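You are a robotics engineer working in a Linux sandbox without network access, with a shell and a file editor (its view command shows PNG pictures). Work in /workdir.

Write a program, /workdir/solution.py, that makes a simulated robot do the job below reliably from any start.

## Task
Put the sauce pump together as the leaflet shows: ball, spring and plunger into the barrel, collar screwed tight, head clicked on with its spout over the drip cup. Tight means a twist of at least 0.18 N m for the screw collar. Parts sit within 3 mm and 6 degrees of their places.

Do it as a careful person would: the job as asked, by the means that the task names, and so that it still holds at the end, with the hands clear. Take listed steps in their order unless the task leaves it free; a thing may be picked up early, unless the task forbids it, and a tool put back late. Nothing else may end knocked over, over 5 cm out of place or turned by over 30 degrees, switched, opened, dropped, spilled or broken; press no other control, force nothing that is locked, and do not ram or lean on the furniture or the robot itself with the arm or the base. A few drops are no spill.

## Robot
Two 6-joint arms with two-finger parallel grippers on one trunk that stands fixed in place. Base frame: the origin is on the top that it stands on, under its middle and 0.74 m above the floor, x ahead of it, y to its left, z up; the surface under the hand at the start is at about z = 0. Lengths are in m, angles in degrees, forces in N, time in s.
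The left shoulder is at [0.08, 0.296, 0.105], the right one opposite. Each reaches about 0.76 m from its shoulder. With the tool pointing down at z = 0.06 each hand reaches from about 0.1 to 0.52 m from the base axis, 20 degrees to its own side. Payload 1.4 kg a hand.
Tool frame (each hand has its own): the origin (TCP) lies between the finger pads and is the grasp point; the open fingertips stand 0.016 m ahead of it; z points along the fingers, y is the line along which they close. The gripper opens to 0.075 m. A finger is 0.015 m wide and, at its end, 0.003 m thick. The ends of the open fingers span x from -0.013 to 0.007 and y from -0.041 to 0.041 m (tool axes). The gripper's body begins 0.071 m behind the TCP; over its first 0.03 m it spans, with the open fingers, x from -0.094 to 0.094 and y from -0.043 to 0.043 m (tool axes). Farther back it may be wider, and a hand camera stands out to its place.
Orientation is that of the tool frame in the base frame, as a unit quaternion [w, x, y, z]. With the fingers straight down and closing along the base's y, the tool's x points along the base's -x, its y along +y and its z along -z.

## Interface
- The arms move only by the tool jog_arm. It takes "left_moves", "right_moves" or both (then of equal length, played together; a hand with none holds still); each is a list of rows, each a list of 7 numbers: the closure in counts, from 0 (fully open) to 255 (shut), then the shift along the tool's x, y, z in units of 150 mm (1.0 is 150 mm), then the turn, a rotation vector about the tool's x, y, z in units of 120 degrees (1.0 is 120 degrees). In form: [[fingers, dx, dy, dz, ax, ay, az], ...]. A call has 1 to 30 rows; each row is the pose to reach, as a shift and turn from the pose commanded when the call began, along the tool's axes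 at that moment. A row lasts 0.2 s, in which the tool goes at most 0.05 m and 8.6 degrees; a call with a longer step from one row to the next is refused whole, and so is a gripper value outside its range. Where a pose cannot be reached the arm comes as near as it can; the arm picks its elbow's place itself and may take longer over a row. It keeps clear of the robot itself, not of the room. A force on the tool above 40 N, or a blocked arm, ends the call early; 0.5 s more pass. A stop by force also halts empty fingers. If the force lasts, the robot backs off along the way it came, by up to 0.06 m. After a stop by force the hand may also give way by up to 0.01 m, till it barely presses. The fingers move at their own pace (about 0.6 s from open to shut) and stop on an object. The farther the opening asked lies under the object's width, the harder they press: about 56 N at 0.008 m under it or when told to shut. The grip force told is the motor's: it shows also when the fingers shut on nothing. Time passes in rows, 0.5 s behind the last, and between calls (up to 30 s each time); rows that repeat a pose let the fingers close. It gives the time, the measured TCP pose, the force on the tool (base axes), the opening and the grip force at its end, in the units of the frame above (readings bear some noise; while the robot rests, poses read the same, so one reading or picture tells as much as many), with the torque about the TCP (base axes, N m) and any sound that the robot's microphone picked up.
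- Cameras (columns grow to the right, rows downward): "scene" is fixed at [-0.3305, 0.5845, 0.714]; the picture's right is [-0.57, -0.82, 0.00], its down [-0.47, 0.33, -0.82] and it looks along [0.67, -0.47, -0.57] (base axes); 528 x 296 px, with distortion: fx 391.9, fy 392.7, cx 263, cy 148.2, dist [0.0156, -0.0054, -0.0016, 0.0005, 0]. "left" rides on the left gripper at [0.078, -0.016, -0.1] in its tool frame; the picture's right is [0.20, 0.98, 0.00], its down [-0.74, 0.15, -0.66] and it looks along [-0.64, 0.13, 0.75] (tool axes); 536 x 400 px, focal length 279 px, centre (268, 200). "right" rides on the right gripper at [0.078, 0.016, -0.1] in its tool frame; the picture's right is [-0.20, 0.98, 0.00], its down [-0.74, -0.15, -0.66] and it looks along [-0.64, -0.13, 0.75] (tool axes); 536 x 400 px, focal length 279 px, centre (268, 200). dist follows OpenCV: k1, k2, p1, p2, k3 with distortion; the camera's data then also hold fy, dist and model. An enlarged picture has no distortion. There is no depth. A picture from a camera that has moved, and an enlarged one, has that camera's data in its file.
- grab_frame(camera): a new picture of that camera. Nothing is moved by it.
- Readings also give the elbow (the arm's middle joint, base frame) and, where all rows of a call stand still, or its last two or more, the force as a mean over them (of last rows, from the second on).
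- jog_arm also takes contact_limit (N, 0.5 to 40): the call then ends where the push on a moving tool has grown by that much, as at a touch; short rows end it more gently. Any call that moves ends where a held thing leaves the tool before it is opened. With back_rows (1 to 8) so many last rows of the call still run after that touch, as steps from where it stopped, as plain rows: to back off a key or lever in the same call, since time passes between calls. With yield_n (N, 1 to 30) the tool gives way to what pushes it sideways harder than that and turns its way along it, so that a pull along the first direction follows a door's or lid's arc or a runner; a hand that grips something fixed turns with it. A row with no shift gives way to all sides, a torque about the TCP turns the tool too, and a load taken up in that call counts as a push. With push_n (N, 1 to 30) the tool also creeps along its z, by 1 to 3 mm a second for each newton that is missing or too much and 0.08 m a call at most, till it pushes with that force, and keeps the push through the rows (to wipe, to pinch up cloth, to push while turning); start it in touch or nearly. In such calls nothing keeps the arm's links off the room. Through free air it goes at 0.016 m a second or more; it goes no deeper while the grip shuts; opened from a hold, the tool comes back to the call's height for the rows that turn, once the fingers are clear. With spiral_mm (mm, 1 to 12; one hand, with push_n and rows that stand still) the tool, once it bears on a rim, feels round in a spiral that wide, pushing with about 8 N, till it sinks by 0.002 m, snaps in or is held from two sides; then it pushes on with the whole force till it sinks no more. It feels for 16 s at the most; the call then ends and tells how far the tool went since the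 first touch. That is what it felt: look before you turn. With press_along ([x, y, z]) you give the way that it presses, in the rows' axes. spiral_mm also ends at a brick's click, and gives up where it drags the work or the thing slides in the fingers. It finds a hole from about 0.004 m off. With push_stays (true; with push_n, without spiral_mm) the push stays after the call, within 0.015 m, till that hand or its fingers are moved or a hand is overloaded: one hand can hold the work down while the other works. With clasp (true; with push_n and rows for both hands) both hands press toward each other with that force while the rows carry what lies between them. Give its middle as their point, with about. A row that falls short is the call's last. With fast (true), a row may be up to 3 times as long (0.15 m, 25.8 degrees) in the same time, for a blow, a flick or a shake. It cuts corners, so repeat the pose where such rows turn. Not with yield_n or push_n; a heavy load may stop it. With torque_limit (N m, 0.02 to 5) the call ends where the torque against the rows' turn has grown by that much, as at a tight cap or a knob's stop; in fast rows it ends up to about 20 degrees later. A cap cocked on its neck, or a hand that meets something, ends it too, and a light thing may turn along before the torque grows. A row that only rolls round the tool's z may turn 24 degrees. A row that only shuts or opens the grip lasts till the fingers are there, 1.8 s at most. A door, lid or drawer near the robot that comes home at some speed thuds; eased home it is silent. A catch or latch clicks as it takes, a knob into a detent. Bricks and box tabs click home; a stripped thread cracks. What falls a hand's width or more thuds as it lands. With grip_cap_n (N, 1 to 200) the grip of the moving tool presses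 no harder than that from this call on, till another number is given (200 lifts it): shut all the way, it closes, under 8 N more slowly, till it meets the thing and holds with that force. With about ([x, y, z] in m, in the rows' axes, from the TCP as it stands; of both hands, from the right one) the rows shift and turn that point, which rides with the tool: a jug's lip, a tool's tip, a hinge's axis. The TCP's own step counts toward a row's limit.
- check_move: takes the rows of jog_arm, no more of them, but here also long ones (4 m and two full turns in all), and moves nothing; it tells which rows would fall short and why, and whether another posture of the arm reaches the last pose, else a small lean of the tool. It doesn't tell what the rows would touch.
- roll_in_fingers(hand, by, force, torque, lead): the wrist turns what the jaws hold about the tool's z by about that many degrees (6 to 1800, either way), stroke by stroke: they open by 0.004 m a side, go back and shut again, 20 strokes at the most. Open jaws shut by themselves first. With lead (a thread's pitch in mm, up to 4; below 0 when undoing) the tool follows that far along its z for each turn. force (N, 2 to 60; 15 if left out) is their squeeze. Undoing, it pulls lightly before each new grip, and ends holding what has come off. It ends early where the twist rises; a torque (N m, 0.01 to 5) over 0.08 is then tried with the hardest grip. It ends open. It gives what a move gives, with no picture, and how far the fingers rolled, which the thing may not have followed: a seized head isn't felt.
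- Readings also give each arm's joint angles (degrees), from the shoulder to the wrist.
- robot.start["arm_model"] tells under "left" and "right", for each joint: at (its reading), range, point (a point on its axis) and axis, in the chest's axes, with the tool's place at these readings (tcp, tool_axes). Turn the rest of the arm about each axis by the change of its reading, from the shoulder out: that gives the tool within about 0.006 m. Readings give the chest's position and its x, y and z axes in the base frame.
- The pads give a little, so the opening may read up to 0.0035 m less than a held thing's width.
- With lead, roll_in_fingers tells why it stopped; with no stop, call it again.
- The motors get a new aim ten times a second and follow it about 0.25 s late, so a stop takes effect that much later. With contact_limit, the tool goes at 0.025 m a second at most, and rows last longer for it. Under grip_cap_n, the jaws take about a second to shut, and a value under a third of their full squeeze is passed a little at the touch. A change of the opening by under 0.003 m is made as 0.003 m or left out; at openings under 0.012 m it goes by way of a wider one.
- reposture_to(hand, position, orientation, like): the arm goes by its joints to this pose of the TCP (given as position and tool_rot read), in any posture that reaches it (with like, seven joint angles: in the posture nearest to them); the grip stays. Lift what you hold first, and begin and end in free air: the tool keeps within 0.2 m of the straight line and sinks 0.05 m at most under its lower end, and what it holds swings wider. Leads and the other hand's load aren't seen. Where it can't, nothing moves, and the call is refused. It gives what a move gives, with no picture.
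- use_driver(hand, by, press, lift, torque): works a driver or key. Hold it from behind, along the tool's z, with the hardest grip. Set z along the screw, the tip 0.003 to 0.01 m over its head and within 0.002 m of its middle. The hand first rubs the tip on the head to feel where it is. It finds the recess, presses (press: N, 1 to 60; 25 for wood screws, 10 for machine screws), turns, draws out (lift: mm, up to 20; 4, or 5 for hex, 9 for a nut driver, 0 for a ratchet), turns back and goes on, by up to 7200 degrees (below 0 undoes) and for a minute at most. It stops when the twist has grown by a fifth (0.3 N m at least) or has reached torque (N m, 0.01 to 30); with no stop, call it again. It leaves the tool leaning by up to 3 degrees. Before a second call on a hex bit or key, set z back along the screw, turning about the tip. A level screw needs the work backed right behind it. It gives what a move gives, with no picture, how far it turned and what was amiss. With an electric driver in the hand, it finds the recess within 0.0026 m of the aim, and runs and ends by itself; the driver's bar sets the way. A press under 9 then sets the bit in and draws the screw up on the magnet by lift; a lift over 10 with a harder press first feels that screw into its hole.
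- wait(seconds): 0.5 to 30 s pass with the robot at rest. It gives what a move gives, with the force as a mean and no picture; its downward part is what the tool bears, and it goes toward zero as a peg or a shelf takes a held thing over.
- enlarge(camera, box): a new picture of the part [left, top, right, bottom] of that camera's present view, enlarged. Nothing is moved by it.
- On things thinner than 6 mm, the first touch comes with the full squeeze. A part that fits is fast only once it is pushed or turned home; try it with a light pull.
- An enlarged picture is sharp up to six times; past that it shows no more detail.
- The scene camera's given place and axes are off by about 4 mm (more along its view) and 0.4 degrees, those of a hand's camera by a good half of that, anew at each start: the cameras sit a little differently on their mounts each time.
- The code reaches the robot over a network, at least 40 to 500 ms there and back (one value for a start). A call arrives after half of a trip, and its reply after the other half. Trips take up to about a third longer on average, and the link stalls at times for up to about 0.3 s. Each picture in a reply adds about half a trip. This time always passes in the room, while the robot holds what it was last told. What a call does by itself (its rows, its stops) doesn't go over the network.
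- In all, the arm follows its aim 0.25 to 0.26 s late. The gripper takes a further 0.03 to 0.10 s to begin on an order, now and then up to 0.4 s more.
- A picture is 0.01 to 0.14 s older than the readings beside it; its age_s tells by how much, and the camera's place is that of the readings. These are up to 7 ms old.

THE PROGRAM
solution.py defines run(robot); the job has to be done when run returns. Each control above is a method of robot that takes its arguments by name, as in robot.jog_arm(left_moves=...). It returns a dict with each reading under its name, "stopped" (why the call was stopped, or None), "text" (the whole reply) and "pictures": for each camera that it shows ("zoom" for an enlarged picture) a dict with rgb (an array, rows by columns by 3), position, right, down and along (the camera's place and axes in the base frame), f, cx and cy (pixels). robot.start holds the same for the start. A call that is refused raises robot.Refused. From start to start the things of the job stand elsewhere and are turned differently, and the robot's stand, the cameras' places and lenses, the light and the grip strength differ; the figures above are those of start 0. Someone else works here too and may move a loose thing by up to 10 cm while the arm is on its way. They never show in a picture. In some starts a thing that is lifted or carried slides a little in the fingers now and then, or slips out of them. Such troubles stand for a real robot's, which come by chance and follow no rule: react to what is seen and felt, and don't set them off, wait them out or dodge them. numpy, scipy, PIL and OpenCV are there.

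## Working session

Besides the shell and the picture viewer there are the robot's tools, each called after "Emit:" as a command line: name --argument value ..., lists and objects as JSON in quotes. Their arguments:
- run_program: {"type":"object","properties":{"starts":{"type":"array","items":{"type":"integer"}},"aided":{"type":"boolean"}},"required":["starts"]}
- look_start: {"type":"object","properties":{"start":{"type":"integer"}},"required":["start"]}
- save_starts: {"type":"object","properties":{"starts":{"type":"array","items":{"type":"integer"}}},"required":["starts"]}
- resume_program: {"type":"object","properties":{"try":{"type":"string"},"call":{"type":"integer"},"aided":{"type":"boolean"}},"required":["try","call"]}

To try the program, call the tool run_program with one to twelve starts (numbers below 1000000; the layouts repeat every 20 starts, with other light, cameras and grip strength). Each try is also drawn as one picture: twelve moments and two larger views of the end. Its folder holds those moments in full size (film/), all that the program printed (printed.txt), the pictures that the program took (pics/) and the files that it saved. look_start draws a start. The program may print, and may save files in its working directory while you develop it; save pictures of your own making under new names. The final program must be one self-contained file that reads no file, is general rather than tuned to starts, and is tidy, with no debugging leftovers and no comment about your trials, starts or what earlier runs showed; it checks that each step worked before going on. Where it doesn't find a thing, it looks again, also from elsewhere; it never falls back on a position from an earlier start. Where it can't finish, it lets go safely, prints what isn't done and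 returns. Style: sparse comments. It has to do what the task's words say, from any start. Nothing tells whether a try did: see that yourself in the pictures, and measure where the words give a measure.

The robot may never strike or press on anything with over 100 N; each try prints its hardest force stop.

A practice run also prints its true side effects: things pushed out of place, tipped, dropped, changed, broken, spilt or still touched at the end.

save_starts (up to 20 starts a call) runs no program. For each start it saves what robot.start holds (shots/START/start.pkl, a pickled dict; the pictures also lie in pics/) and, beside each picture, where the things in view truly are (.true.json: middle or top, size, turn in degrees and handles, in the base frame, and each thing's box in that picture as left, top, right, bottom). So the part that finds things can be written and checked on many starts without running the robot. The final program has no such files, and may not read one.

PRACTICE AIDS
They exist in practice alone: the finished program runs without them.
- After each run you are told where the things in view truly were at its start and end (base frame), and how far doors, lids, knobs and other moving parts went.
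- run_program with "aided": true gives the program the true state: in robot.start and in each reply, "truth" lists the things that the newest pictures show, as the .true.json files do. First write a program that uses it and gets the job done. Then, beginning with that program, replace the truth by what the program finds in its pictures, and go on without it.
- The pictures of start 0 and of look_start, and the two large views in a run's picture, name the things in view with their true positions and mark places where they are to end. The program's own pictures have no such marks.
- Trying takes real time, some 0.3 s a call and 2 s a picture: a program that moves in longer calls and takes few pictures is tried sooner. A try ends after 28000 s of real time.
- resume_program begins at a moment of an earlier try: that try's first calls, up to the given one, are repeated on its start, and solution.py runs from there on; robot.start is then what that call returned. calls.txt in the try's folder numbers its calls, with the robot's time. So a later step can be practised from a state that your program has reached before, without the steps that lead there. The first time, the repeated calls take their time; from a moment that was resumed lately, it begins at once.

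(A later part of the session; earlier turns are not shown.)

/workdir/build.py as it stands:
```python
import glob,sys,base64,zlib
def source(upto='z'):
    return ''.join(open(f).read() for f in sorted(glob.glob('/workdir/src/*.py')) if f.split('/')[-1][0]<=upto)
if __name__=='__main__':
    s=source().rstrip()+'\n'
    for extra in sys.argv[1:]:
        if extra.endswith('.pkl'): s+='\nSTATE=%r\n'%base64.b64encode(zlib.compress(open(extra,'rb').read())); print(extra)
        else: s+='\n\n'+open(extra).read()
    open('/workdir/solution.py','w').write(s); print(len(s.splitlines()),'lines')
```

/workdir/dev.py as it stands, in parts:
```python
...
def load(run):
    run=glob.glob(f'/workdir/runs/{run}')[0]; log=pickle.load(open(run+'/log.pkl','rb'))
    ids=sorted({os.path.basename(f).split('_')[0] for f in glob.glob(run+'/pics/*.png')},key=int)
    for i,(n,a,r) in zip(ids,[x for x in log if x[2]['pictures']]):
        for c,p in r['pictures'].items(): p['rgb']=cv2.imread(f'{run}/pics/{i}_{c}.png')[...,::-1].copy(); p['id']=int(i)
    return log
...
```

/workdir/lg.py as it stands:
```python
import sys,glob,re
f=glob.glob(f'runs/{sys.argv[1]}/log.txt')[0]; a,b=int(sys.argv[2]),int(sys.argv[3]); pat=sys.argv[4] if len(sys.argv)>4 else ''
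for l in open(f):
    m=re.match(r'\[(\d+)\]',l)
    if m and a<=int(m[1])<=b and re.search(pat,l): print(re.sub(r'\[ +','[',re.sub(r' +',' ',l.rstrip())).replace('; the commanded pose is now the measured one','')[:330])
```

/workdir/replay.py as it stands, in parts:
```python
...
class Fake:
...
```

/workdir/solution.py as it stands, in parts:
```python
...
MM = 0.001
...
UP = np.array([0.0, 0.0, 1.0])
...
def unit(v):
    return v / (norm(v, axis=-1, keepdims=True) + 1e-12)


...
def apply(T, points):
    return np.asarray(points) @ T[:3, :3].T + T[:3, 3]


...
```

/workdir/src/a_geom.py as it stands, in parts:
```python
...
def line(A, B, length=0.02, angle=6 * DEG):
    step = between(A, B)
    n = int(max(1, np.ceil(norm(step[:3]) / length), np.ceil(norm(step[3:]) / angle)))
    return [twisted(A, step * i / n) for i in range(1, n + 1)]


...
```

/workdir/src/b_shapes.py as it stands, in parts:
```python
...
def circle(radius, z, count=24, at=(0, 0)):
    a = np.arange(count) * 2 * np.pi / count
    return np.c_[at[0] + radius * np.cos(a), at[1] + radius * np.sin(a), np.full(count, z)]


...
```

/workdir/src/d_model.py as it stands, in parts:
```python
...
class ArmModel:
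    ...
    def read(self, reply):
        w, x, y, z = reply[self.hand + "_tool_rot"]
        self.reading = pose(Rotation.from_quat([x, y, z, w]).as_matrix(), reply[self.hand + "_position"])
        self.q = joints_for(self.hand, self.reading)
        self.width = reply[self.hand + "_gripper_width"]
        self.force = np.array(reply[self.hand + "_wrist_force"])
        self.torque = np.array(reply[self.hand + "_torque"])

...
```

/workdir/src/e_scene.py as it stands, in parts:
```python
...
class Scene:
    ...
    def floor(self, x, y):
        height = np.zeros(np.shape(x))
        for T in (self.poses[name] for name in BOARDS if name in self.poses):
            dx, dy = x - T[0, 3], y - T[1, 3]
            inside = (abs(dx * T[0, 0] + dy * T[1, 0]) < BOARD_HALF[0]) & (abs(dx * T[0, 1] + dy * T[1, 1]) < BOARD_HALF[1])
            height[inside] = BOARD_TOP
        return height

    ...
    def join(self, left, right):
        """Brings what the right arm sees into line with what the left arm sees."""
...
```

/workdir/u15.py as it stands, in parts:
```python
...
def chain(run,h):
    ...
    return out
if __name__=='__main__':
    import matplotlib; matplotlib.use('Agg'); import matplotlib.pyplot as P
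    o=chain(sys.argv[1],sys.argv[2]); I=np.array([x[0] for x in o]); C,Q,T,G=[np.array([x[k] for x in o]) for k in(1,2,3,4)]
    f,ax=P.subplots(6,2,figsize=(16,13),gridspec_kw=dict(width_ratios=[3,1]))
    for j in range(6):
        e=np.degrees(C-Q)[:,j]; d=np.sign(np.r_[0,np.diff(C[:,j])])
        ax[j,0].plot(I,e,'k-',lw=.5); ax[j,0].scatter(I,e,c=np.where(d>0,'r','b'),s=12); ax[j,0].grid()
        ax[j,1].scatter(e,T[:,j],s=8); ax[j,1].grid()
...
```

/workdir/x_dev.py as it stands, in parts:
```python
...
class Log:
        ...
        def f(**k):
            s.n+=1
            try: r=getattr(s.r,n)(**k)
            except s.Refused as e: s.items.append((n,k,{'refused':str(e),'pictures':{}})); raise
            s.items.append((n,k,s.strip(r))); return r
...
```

View /workdir/v/a.png

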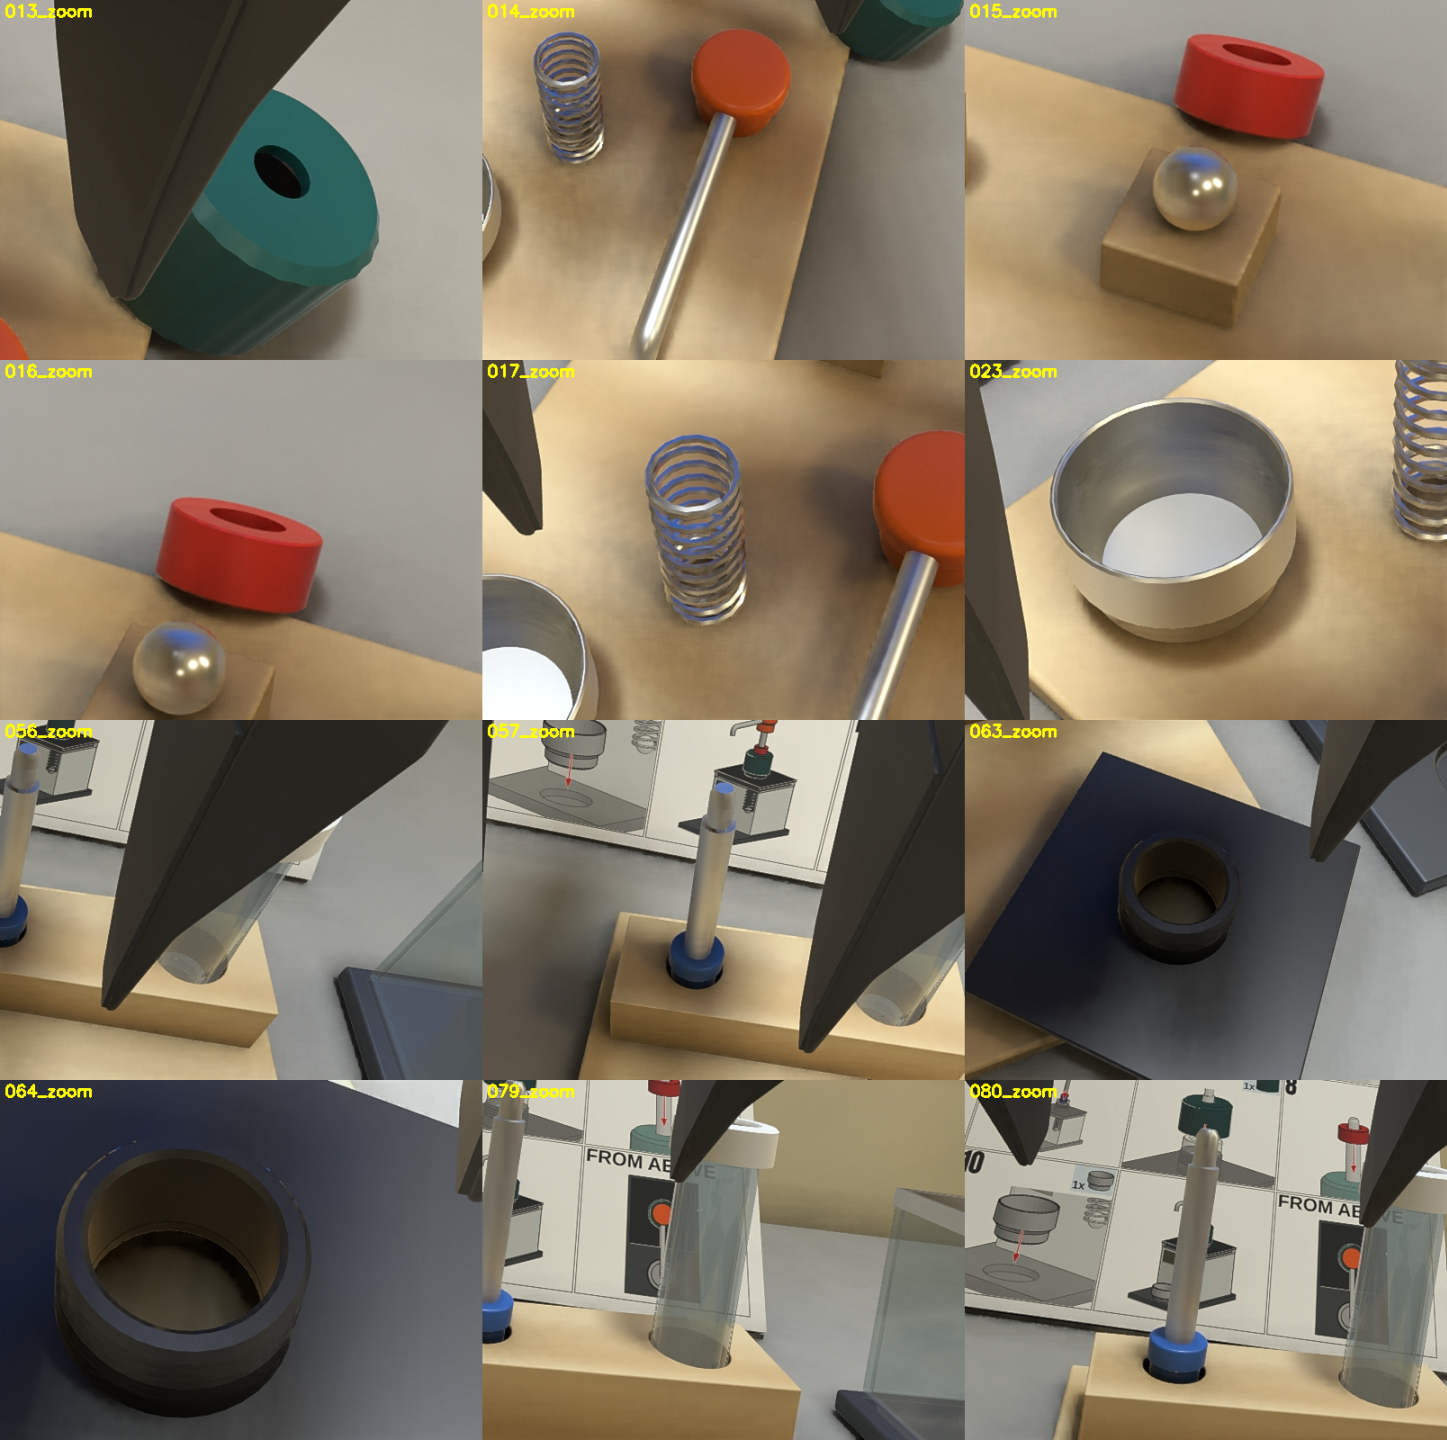

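```bash
cd /workdir; cat >> dev.py <<'E'
def plot(series,size=(900,150),lines=True,label=''):
    """series: list of (x,y,colours)"""
    W,H=size; im=np.full((H,W,3),255,np.uint8); X=np.concatenate([s[0] for s in series]); Y=np.concatenate([s[1] for s in series])
    x0,x1,y0,y1=X.min(),X.max()+1e-9,Y.min(),Y.max()+1e-9; f=lambda x,y:(int(40+(x-x0)/(x1-x0)*(W-50)),int(H-14-(y-y0)/(y1-y0)*(H-20)))
    def ticks(a,b,n):
        s=10**np.floor(np.log10((b-a)/n)); s*=[m for m in(1,2,5,10) if (b-a)/(s*m)<=n][0]; return np.arange(np.ceil(a/s)*s,b,s)
    for y in ticks(y0,y1,6): cv2.line(im,f(x0,y),f(x1,y),(215,)*3); cv2.putText(im,'%.3g'%round(y,6),(0,f(x0,y)[1]+3),0,.35,(0,0,0))
    for x in ticks(x0,x1,W//70): cv2.line(im,f(x,y0),f(x,y1),(215,)*3); cv2.putText(im,'%.3g'%round(x,6),(f(x,y0)[0]-8,H-2),0,.35,(0,0,0))
    for x,y,c in series:
        P=[f(a,b) for a,b in zip(x,y)]
        if lines: cv2.polylines(im,[np.array(P)],False,(150,)*3 if isinstance(c,list) else c)
        for i,p in enumerate(P): cv2.circle(im,p,2,c[i] if isinstance(c,list) else c,-1)
    cv2.putText(im,label,(45,12),0,.45,(0,100,0)); return im
E
python3 - <<'E'
s=open('/workdir/u15.py').read(); s=s[:s.index("if __name__")]+'''if __name__=='__main__':
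    o=chain(sys.argv[1],sys.argv[2]); I=np.array([x[0] for x in o]); C,Q,T,G=[np.array([x[k] for x in o]) for k in(1,2,3,4)]; rows=[]
    for j in range(6):
        e=np.degrees(C-Q)[:,j]; d=np.degrees(np.r_[0,np.diff(Q[:,j])]); c=[(0,0,255) if x>.03 else (255,0,0) if x<-.03 else (0,170,0) for x in d]
        rows.append(np.hstack([plot([(I,e,c)],label=f'j{j+1} cmd-q'),plot([(e,T[:,j],c)],(300,150),False)]))
    cv2.imwrite('v/a.png',np.vstack(rows))
'''
open('/workdir/u15.py','w').write(s)
E
python3 u15.py 011_start11 left
```

```text
(no output)
```

View /workdir/v/a.png

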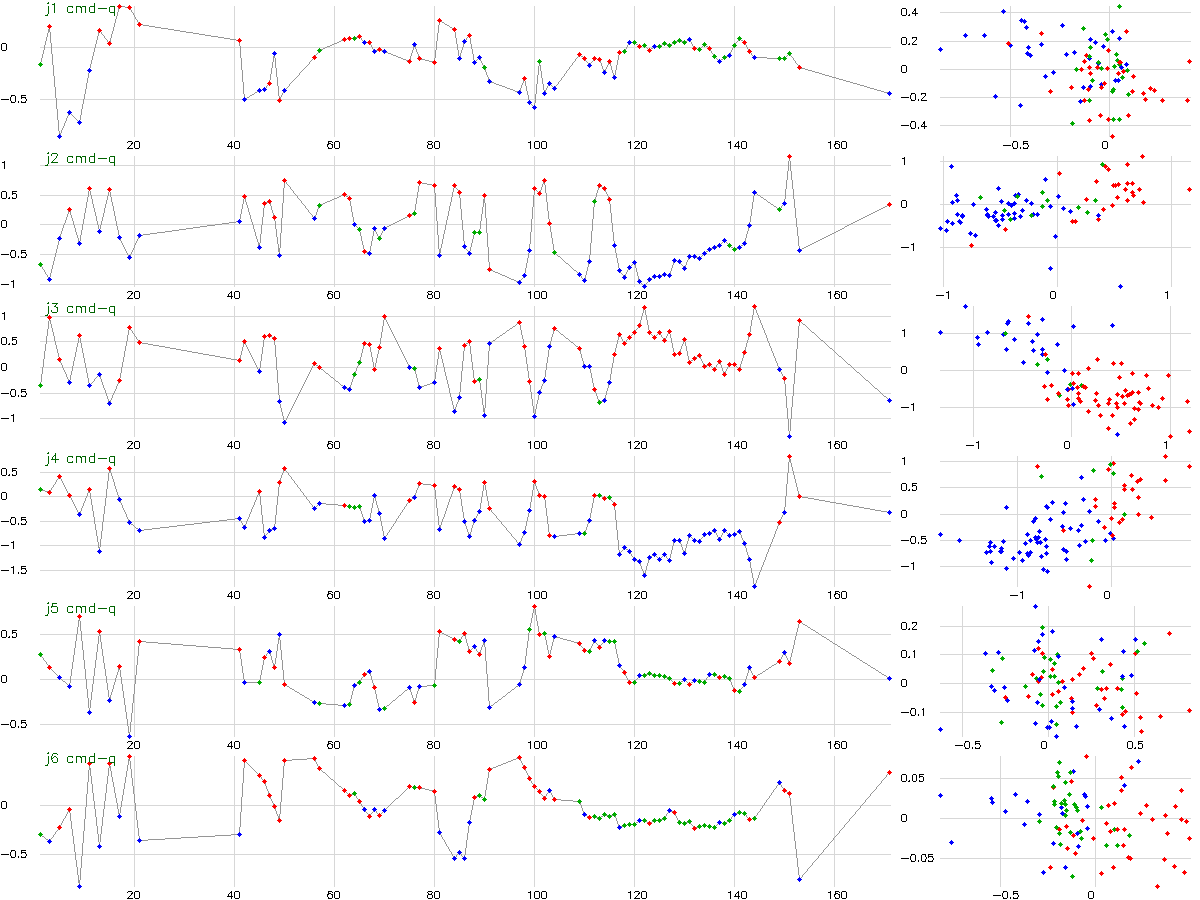

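```bash
cd /workdir; cat > u16.py <<'E'
from u15 import *
o=chain(sys.argv[1],sys.argv[2]); a,b=int(sys.argv[3]),int(sys.argv[4])
for p,x in zip(o,o[1:]):
    if a<=x[0]<=b: print(x[0],x[5],' | '.join('%5.2f %5.2f %5.2f'%(np.degrees(x[1][j]-p[1][j]),np.degrees(x[2][j]-p[2][j]),np.degrees(x[1][j]-x[2][j])) for j in range(6)))
E
python3 u16.py 011_start11 left 45 50;python3 u16.py 011_start11 left 56 66;  python3 u16.py 011_start11 left 97 124
```

```text
45 1 -0.85 -0.94 -0.41 | -1.09 -0.22 -0.38 | -0.75 -0.17 -0.07 |  1.08  0.34  0.11 | -0.01 -0.01 -0.03 |  0.00  0.16  0.30
46 4 -0.15 -0.15 -0.40 |  2.32  1.59  0.36 |  6.58  5.91  0.60 | -8.28 -7.34 -0.83 |  0.37  0.09  0.25 |  0.02  0.08  0.23
47 1  0.33  0.26 -0.34 |  0.26  0.21  0.40 |  0.84  0.83  0.62 | -1.25 -1.40 -0.68 | -0.00 -0.06  0.31 |  0.00  0.14  0.10
48 2  0.00 -0.28 -0.06 |  0.00  0.27  0.13 | -0.00  0.05  0.57 |  0.00 -0.04 -0.65 | -0.00  0.17  0.14 |  0.00  0.11 -0.01
49 12 -0.26  0.19 -0.51 | -2.74 -2.09 -0.52 | -9.47 -8.24 -0.66 | 11.70 10.77  0.29 |  0.17 -0.20  0.51 |  0.14  0.28 -0.15
50 23 -8.33 -8.42 -0.42 | 47.18 45.91  0.75 | -66.04 -65.62 -1.08 | 19.08 18.80  0.57 |  0.07  0.64 -0.06 |  0.72  0.11  0.45
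56 1  0.41  0.09 -0.10 | -0.67 -0.03  0.12 |  2.19  1.04  0.07 | -1.77 -0.97 -0.23 | -1.13 -0.94 -0.25 |  0.34  0.32  0.47
57 1  0.06 -0.01 -0.02 |  0.20 -0.02  0.33 |  0.31  0.38  0.01 |  0.00 -0.10 -0.14 |  0.00  0.01 -0.26 |  0.00  0.10  0.37
62 1  0.26  0.15  0.08 |  0.23  0.05  0.51 | -0.45 -0.06 -0.38 |  0.00  0.04 -0.17 | -0.33 -0.31 -0.29 | -0.00  0.22  0.15
63 1  0.07  0.06  0.09 |  0.12  0.18  0.45 | -0.25 -0.20 -0.44 |  0.00  0.02 -0.19 | -0.00 -0.02 -0.27 | -0.00  0.06  0.10
64 1  0.01  0.01  0.09 | -0.54 -0.10  0.01 |  0.31 -0.01 -0.13 | -0.00  0.02 -0.21 | -0.00 -0.21 -0.06 |  0.00 -0.02  0.12
65 1  0.11  0.09  0.11 | -0.08  0.02 -0.09 |  0.22 -0.00  0.10 |  0.00 -0.01 -0.20 |  0.00 -0.02 -0.04 |  0.00  0.09  0.03
66 2 -0.26 -0.19  0.05 | -0.28  0.09 -0.46 |  1.25  0.89  0.46 | -1.00 -0.69 -0.51 |  0.28  0.18  0.06 | -0.24 -0.16 -0.04
97 1 -0.29 -0.18 -0.43 | -0.47 -0.26 -0.97 |  1.98  1.57  0.88 | -1.06 -0.32 -0.98 | -0.57 -0.82 -0.06 |  0.47  0.35  0.48
98 1  0.37  0.24 -0.30 | -0.17 -0.29 -0.85 |  0.34  0.81  0.41 | -0.70 -0.94 -0.73 | -0.01 -0.20  0.14 | -0.00  0.10  0.38
99 1 -0.47 -0.24 -0.53 | -0.24 -0.66 -0.43 | -0.23  0.45 -0.28 | -0.01 -0.46 -0.28 |  0.45  0.03  0.56 |  0.00  0.11  0.27
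100 1 -0.13 -0.08 -0.57 |  1.13  0.08  0.62 | -0.93 -0.25 -0.96 |  0.70  0.11  0.30 |  0.42  0.16  0.82 | -0.00  0.08  0.19
101 1  0.42 -0.03 -0.13 |  0.69  0.78  0.53 | -0.68 -1.14 -0.49 |  0.59  0.86  0.03 | -0.00  0.31  0.51 | -0.01  0.04  0.14
102 1 -0.34 -0.03 -0.44 |  0.27  0.04  0.76 |  0.19 -0.05 -0.25 |  0.00  0.03 -0.00 |  0.00 -0.01  0.52 |  0.00  0.07  0.07
103 1 -0.07 -0.17 -0.34 | -0.56  0.19  0.02 |  0.57 -0.10  0.41 | -0.70  0.09 -0.79 | -0.00  0.26  0.26 |  0.01 -0.08  0.15
104 1 -0.15 -0.10 -0.40 | -0.49 -0.00 -0.47 |  0.65  0.31  0.75 | -0.41 -0.39 -0.81 | -0.00 -0.22  0.48 |  0.00  0.10  0.06
109 1  0.49  0.15 -0.06 | -0.75 -0.39 -0.83 |  1.21  1.58  0.38 | -0.83 -0.89 -0.75 | -0.00  0.08  0.40 |  0.00  0.03  0.03
110 1  0.10  0.14 -0.11 | -0.43 -0.34 -0.93 | -0.51 -0.14  0.01 | -0.01 -0.01 -0.74 | -0.00  0.07  0.33 | -0.31 -0.18 -0.10
111 1 -0.39 -0.32 -0.18 | -0.09 -0.41 -0.61 | -0.13 -0.13  0.02 | -0.00 -0.26 -0.48 |  0.01  0.02  0.32 |  0.00  0.03 -0.13
112 1  0.29  0.21 -0.10 |  0.98 -0.03  0.39 | -0.13  0.32 -0.43 |  0.71  0.21  0.02 | -0.01 -0.12  0.43 | -0.00 -0.02 -0.11
113 1  0.09  0.11 -0.12 |  0.31  0.04  0.66 | -0.26 -0.02 -0.67 |  0.00  0.00  0.02 | -0.00  0.07  0.36 |  0.00  0.02 -0.13
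114 1 -0.35 -0.23 -0.24 |  0.27  0.31  0.62 | -0.24 -0.28 -0.64 |  0.00  0.05 -0.03 |  0.00 -0.07  0.43 |  0.00 -0.03 -0.10
115 1  0.35  0.24 -0.13 |  0.01  0.21  0.42 | -0.08 -0.42 -0.30 |  0.00 -0.01 -0.02 | -0.00  0.00  0.43 | -0.00  0.02 -0.12
116 1 -0.29 -0.14 -0.28 | -0.88 -0.11 -0.34 |  0.65  0.09  0.26 | -0.02  0.13 -0.17 |  0.00  0.01  0.43 |  0.00 -0.02 -0.10
117 2  0.41  0.17 -0.04 | -0.58 -0.16 -0.77 |  1.94  1.56  0.64 | -1.76 -0.76 -1.17 | -0.30 -0.03  0.16 | -0.16 -0.03 -0.23
118 2  0.00 -0.00 -0.04 | -0.52 -0.40 -0.89 |  1.68  1.86  0.46 | -1.16 -1.29 -1.05 | -0.00  0.08  0.08 |  0.00 -0.02 -0.20
119 2  0.00 -0.08  0.05 | -0.49 -0.66 -0.72 |  1.63  1.49  0.59 | -1.14 -1.07 -1.11 | -0.00  0.11 -0.03 |  0.00 -0.01 -0.19
120 2  0.00  0.00  0.05 | -0.46 -0.55 -0.63 |  1.57  1.49  0.68 | -1.11 -0.94 -1.29 | -0.00 -0.00 -0.03 |  0.00  0.00 -0.19
121 2  0.00  0.04  0.01 | -0.43 -0.09 -0.96 |  1.52  1.38  0.82 | -1.09 -1.05 -1.33 | -0.00 -0.09  0.05 |  0.00 -0.03 -0.16
122 2  0.00  0.00  0.02 | -0.40 -0.34 -1.03 |  1.48  1.13  1.17 | -1.08 -0.79 -1.61 | -0.00 -0.00  0.05 |  0.00  0.00 -0.16
123 2  0.00  0.05 -0.03 | -0.38 -0.49 -0.92 |  1.44  1.92  0.69 | -1.06 -1.43 -1.24 | -0.00 -0.03  0.07 |  0.00  0.04 -0.19
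124 2  0.00 -0.03  0.01 | -0.36 -0.40 -0.88 |  1.40  1.50  0.59 | -1.04 -1.11 -1.18 | -0.00  0.02  0.05 |  0.00 -0.03 -0.16
```

```bash
cd /workdir; ls runs/011_start11/fit* | xargs -n1 basename | tr '\n' ' '; cat > fm.py <<'E'
import sys,glob,cv2,numpy as np
run=glob.glob('runs/'+sys.argv[1])[0]; sc=float(sys.argv[2]); cols=int(sys.argv[3]); ims=[]
for a in sys.argv[4:]:
    n,_,sel=a.partition(':'); im=cv2.imread(f'{run}/fit{int(n):04d}.jpg'); t=[im[:,i:i+536].copy() for i in range(0,im.shape[1],536)]
    for i in (map(int,sel) if sel else range(len(t))):
        if i<len(t): cv2.putText(t[i],f'{n}:{i}',(4,16),0,.5,(0,255,255),2); ims.append(t[i])
while len(ims)%cols: ims.append(np.zeros_like(ims[0]))
cv2.imwrite('v/a.png',cv2.resize(np.vstack([np.hstack(ims[i:i+cols]) for i in range(0,len(ims),cols)]),None,fx=sc,fy=sc,interpolation=cv2.INTER_AREA if sc<1 else cv2.INTER_CUBIC))
E
python3 fm.py 011_start11 1 3 61 108 148:13
```

```text
fit0044.jpg fit0055.jpg fit0061.jpg fit0074.jpg fit0083.jpg fit0096.jpg fit0108.jpg fit0148.jpg fit0157.jpg fit0175.jpg fit0187.jpg fit0198.jpg 
```

View /workdir/v/a.png

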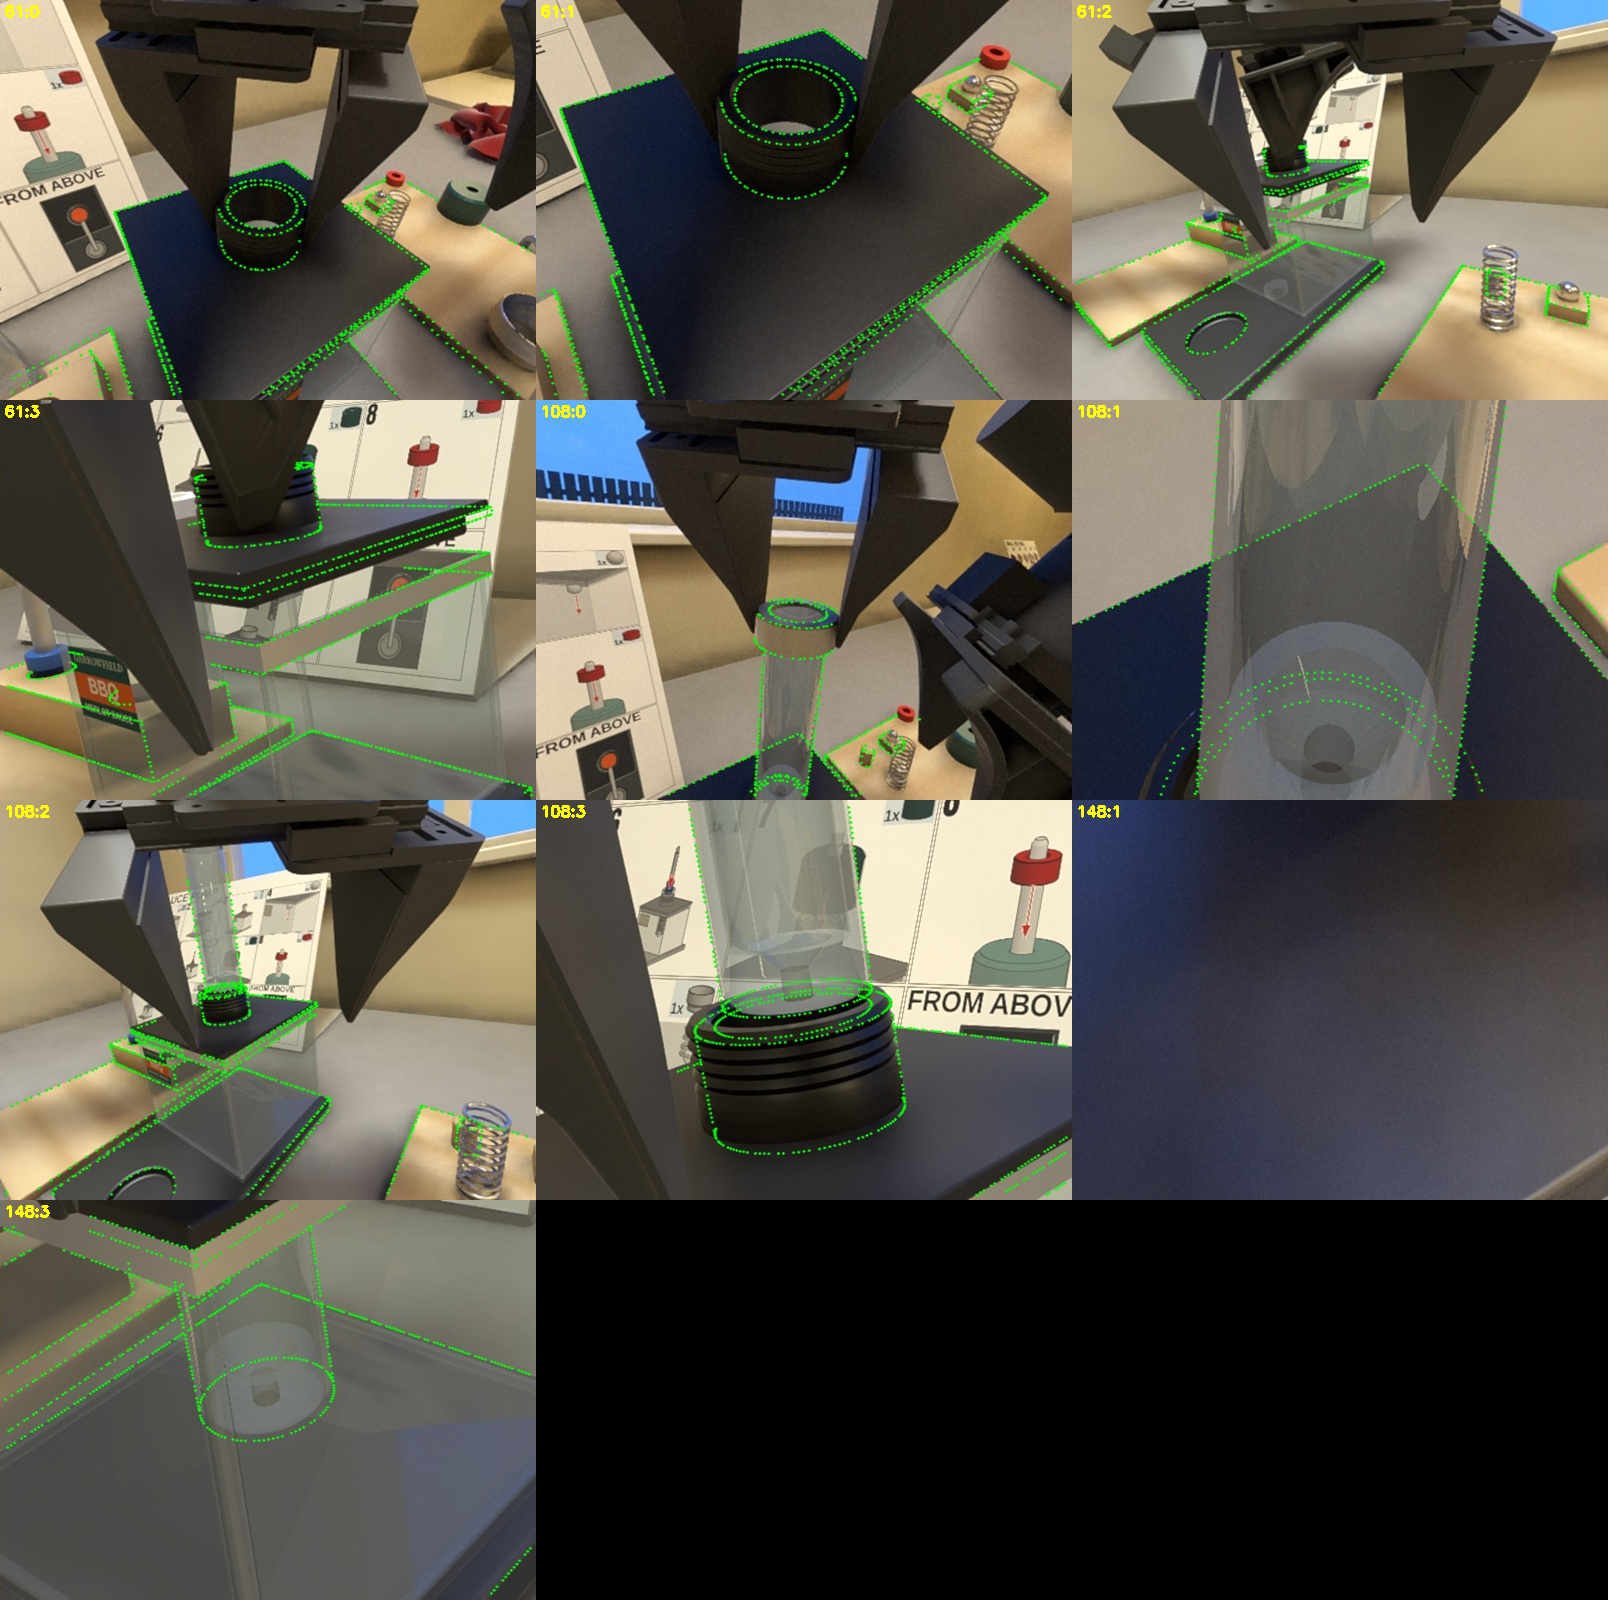

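```bash
cd /workdir; cat > u17.py <<'E'
from replay import *
import time
f=Fake('011_start11')
def grab(run,stop):
    f=Fake(run,stop); g={'__name__':'sol'}; exec(compile(open(f.dir+'/solution.py').read(),'sol','exec'),g); rec=[]
    adj=g['Scene'].adjust
    def a(self,shots,free,*x,**k):
        r=adj(self,shots,free,*x,**k)
        if len(shots)<=4: rec.append((g['LOG'].n,[(s.camera.copy(),s.tool(),[(i.rgb,i.f,i.centre) for i in s.images]) for s in shots],dict(self.poses),dict(g['LOG'].truth)))
        return r
    g['Scene'].adjust=a; os.makedirs('/tmp/rp',exist_ok=True); os.chdir('/tmp/rp')
    try: g['run'](f)
    except End: pass
    os.chdir('/workdir'); return rec
if __name__=='__main__':
    pickle.dump(grab(sys.argv[1],10**9),open(f'v/rec_{sys.argv[1]}.pkl','wb'))
E
python3 u17.py 011_start11 >/dev/null; cat > u18.py <<'E'
from dev import *
def rectify(rec,n,si,ii,T,org,ax,ay,xr,yr,k=10):
    """picture of the plane org+ax*x+ay*y (frame T, mm)"""
    cam,tool,ims=[r for r in rec if r[0]==n][0][1][si]; rgb,f,c=ims[ii]
    x,y=np.meshgrid(np.arange(*xr,1/k),np.arange(yr[1],yr[0],-1/k)); P=(np.array(org)+x[...,None]*ax+y[...,None]*ay)*MM
    L=apply(inv(cam)@T,P); u=(c+f*L[...,:2]/L[...,2:]).astype(np.float32); im=cv2.remap(rgb[...,::-1].copy(),u,None,cv2.INTER_CUBIC)
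    im=(255*(im/255.)**.6).astype(np.uint8)
    for v in range(int(np.ceil(yr[0]/2))*2,yr[1],2):
        p=int((yr[1]-v)*k); cv2.line(im,(0,p),(14 if v%10==0 else 6,p),(0,255,255)); cv2.line(im,(im.shape[1]//2-3,p),(im.shape[1]//2+3,p),(0,255,255))
        if v%10==0: cv2.putText(im,str(v),(16,p+4),0,.4,(0,255,255))
    for v in range(int(np.ceil(xr[0]/2))*2,xr[1],2):
        p=int((v-xr[0])*k); cv2.line(im,(p,0),(p,14 if v%10==0 else 6),(0,255,255))
        if v%10==0: cv2.putText(im,str(v),(p-8,26),0,.4,(0,255,255))
    return im
def axial(rec,n,si,ii,T,xr,yr,k=10,front=0):
    cam=[r for r in rec if r[0]==n][0][1][si][0]; e=apply(inv(T),cam[:3,3]); d=unit(e*[1,1,0])
    return rectify(rec,n,si,ii,T,d*front,np.cross(UP,d),UP,xr,yr,k)
def hcat(ims):
    H=max(i.shape[0] for i in ims); return np.hstack([np.pad(i,((0,H-i.shape[0]),(0,4),(0,0))) for i in ims])
if __name__=='__main__':
    rec=pickle.load(open('v/rec_011_start11.pkl','rb')); P=lambda n,x:[r for r in rec if r[0]==n][0][2][x]
    J=P(108,'jar'); cam=[r for r in rec if r[0]==108][0][1][1][0]; print(apply(inv(J),cam[:3,3])*1000, apply(inv(J),P(108,'lid')[:3,3])*1000,apply(inv(J),P(61,'lid')[:3,3])*1000)
    a=axial(rec,108,1,1,J,(-28,28),(104,160)); b=axial(rec,108,1,1,J,(-28,28),(104,160),front=20)
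    c=rectify(rec,61,1,1,P(61,'jar'),(0,-57,0),np.array([1,0,0]),UP,(20,65),(95,150)); d=rectify(rec,61,1,1,P(61,'jar'),(57,0,0),np.array([0,1,0]),UP,(-62,65),(95,135))
    cv2.imwrite('v/a.png',np.vstack([hcat([a,b,c])[:,:1500],np.pad(d,((0,0),(0,1500-d.shape[1]),(0,0)))]))
E
python3 u18.py
```

```text
[ 176.84 -151.1   185.11] [ 0.84  0.64 98.31] [  0.29  -0.77 112.41]
```

View /workdir/v/a.png

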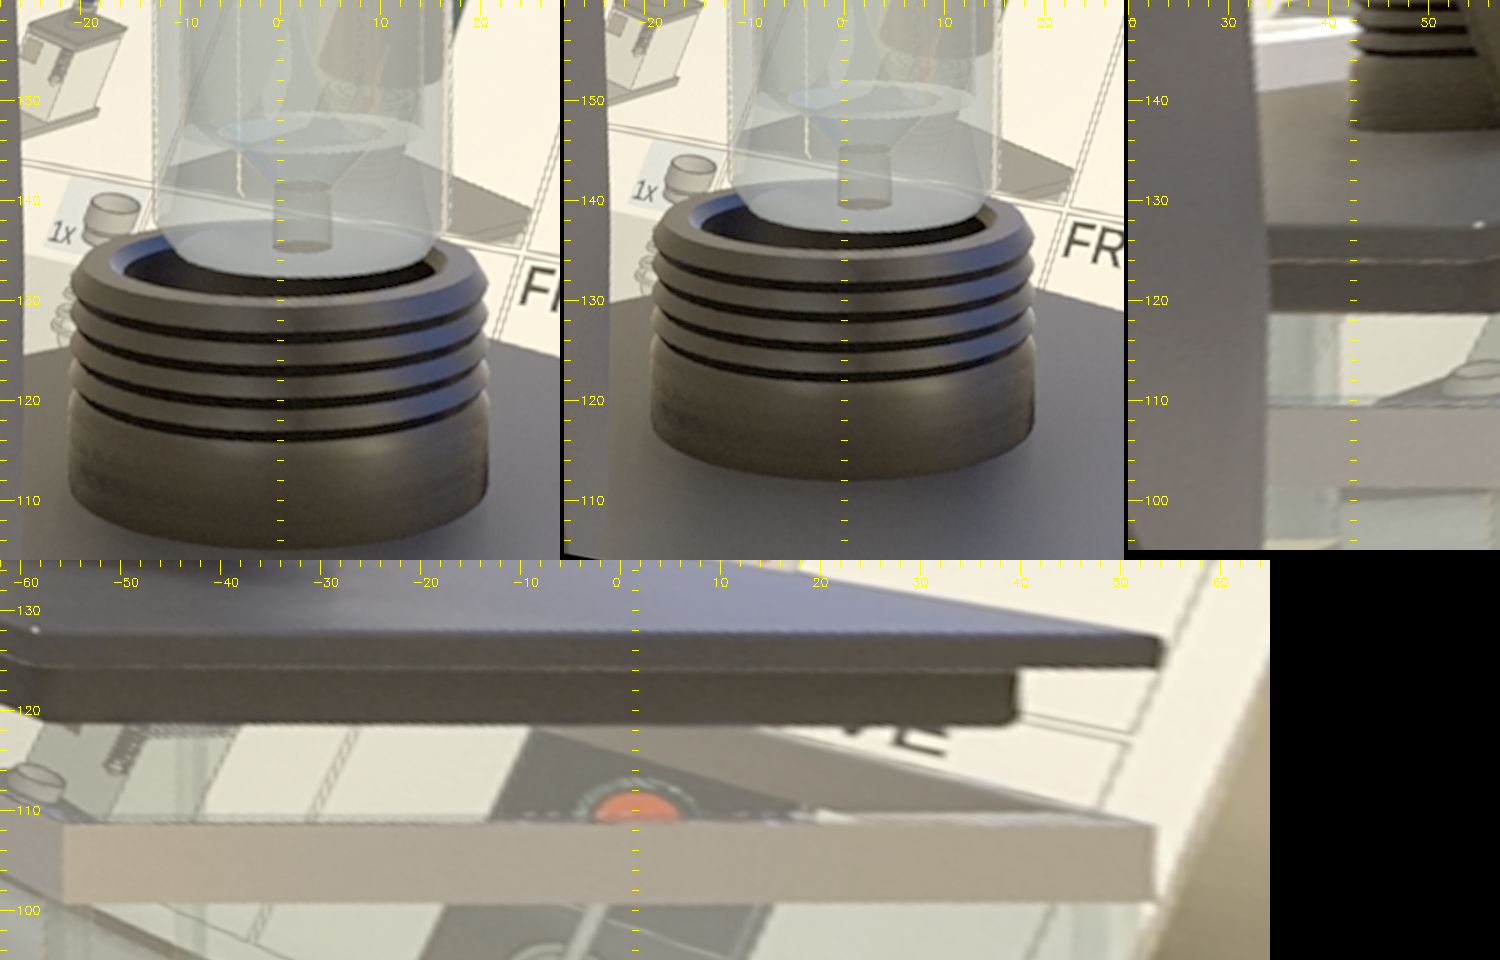

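```bash
cd /workdir; python3 lg.py 011_start13 41 50; python3 lg.py 011_start2 138 150;  python3 lg.py 011_start11 152 200 'adj|plan|tru|cap'; python3 - <<'E'
import cv2,glob,numpy as np
a=cv2.imread('/workdir/runs/011_start2/film.png'); print(a.shape)
f=sorted(glob.glob('/workdir/runs/011_start2/fit*'))[-1]; b=cv2.imread(f); c=cv2.imread('/workdir/runs/011_start11/fit0157.jpg'); d=cv2.imread('/workdir/runs/011_start11/fit0187.jpg')
cv2.imwrite('/workdir/v/a.png',cv2.resize(np.vstack([np.hstack([b,c]),d]),None,fx=.75,fy=.75,interpolation=cv2.INTER_AREA))
E
```

```text
[41] l 2 at [248.3 326.4 202.4] lag [1.2 0.5 -0.5 -0. -0.2 0.1] F [-0.5 -0.7 0.8] M [-0.3 -0.2 -0.1] w 63.0 g 0
[42] l 8 at [226.3 215.6 77.8] lag [3.8 0.7 3. -0.8 -0.6 0.3] F [-0.3 0.5 1. ] M [-0.1 0.9 -0.6] w 63.0 g 0
[44] adjust ['l'] lid s0.85/605 d[-0.8 0.1 0.3] err[-0. 1.5 0.2] tilt 0.2/0
[45] l 1 at [222.2 214.4 77.3] lag [3.3 -2.1 -0.3 -0.1 -0.3 0.1] F [0.2 0.9 0.9] M [-0.1 0.1 -0.4] w 63.0 g 0
[46] l 4 at [221.5 214.6 45.6] lag [0.7 -1.3 1.6 0. -0.6 -0.1] F [0.4 -0.4 0.9] M [-0.4 0.9 -0.3] w 63.0 g 0
[47] l 1 at [221.3 215.5 42.1] lag [0.5 -0.4 2.1 -0. -0.4 0.1] F [-0.1 -1.5 1. ] M [-0.2 0.6 0. ] w 63.0 g 0
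[48] l 2 at [221.6 215.9 40.9] lag [0.8 -0. 0.9 0. -0.1 0.2] F [0.4 -1.5 1.9] M [-0.2 0.5 -0.1] w 40.9 g 34 {'grip_cap_n': 40}
[49] l 12 at [220.6 216.7 74.6] lag [-1.1 0.6 -14. 0.4 0.3 0.1] F [-0.1 -1.1 -0.5] M [-0.1 0.4 0. ] w 10.4 g 0 stopped in row 10 (left hand): the held thing left the tool
[49] Traceback (most recent call last):
[138] l 2 at [319.3 74. 173.6] lag [0. -0.2 1.7 -0. 0. 0.2] F [-0.8 -0.6 -0.9] M [0. 0.3 -0.4] w 48.4 g 0
[139] l 14 at [319.6 73.3 288.4] lag [-0.5 -1. 5.5 -0.7 -0.5 0.3] F [-2.3 2. -3.6] M [-0.7 0.1 -0.3] w 48.4 g 0
[140] truth {'name': 'pump barrel', 'centre': [0.323, 0.07, 0.089], 'size': [0.039, 0.037, 0.119], 'yaw': -124.0, 'tilt': 0, 'foot_top_z': [0.029, 0.148]}
[140] ===== barrel t=0 cpu=46
[140] plan ball right cost 3.8 tilt 26
[141] l 11 at [245.3 327.6 204.7] lag [-2.5 -1.2 2.2 0.1 0.3 -0.5] F [1.6 0.7 2.9] M [-0.7 0.7 -0.2] w 48.4 g 0
[142] r 2 at [276.2 -31.2 146.2] lag [-1.9 -2.2 -1.7 -0.3 0.3 -0.1] F [0.3 -0.2 0. ] M [0.1 -0.1 -0.1] w 36.0 g 0
[143] r 21 at [393.2 -135.2 69.2] lag [-2.2 1.8 -2.3 0.2 0.5 0.8] F [-2.1 -2.9 -1.3] M [0.3 -0.4 -0.2] w 36.0 g 0
[145] adjust ['r'] ball s0.75/100 d[0.6 -0.9 0.2] err[1.4 -1.2 -0.3] tilt 0.3/0
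[146] r 1 at [394.3 -138.7 70.6] lag [-1. 0.3 -7.2 -0.3 0.6 0.2] F [-1.1 1. -1.8] M [0.5 -0.4 0. ] w 36.0 g 0
[147] r 1 at [394. -137.5 72.3] lag [-0.1 -0.6 -5.4 -0.3 0.5 -0.1] F [-0.5 -0.9 -1.4] M [0.3 0.1 0.1] w 36.0 g 0
[148] r 4 at [397. -137. 47.5] lag [3.3 1.4 9. 0.6 -0.9 -0.3] F [1.2 1.5 0.3] M [0.4 0.5 -0.2] w 36.0 g 0
[149] r 1 at [394.1 -138.1 38.1] lag [1. -0.5 3.5 0.2 -0.3 -0.3] F [0.7 0.7 1. ] M [0. 0.3 -0.1] w 36.0 g 0
[150] r 2 at [394. -138.4 38.6] lag [0.8 -0.7 4. 0.2 -0.4 -0.2] F [1.5 0.8 2.1] M [-0.1 0.6 -0.2] w 19.0 g 0 {'grip_cap_n': 15} stopped in row 1 (right hand): the held thing left the tool
[150] Traceback (most recent call last):
[152] truth {'name': 'pump barrel', 'centre': [0.355, 0.02, 0.089], 'size': [0.039, 0.037, 0.119], 'yaw': -140.0, 'tilt': 0, 'foot_top_z': [0.029, 0.148]}
[152] plan ball right cost 3.1 tilt 20
[157] adjust ['r'] ball s0.66/100 d[1.2 0.7 0.1] err[4.1 -0.6 -0.2] tilt 0.7/0
[168] r 2 at [409.1 -203.1 39.5] lag [0.3 -1.1 0.1 -0.1 -0.3 -0.2] F [-0.4 0.2 0.3] M [0.3 -0.1 -0.1] w 12.8 g 12 {'grip_cap_n': 15}
[175] adjust ['l', 'r'] ball s0.80/41 d[2.5 -2.4 1.2] err[3.7 0.1 -0.9] tilt 0.1/11 | jar s0.81/147 d[0.2 0.6 -0. ] err[2.2 -0.5 0.8] tilt 0.2/0 | lid s0.87/401 d[1.4 0.7 0.4] err[3. 0.3 -0.9] tilt 0.3/0 | barrel s0.76/400 d[-1.1 -0.2 -0.2] err[3.2 -0.9 0.6] tilt 0.6/0
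[187] adjust ['l', 'r'] ball s0.86/41 d[-1.2 0.3 -1.3] err[4.8 1.2 -0.3] tilt 0.1/11 | jar s0.83/166 d[0.2 0.2 -0. ] err[2.3 -0.4 0.8] tilt 0.2/0 | lid s0.81/437 d[0.1 0. 0.3] err[3.2 0.3 -0.6] tilt 0.2/0 | barrel s0.61/309 d[-0.3 0.1 0.1] err[3.1 -0.7 0.7] tilt 0.4/0
[198] adjust ['l', 'r'] ball s0.81/25 d[-0.3 0.2 -0.2] err[4.3 0.6 -0.3] tilt 0.7/11 | jar s0.82/167 d[0.1 0.2 -0. ] err[2.4 -0.3 0.7] tilt 0.2/0 | lid s0.80/454 d[-0. 0.1 0.2] err[3.2 0.4 -0.4] tilt 0.1/0 | barrel s0.61/301 d[-0.2 0.1 -0.1] err[3.1 -0.6 0.6] tilt 0.3/0
(1000, 1280, 3)
```

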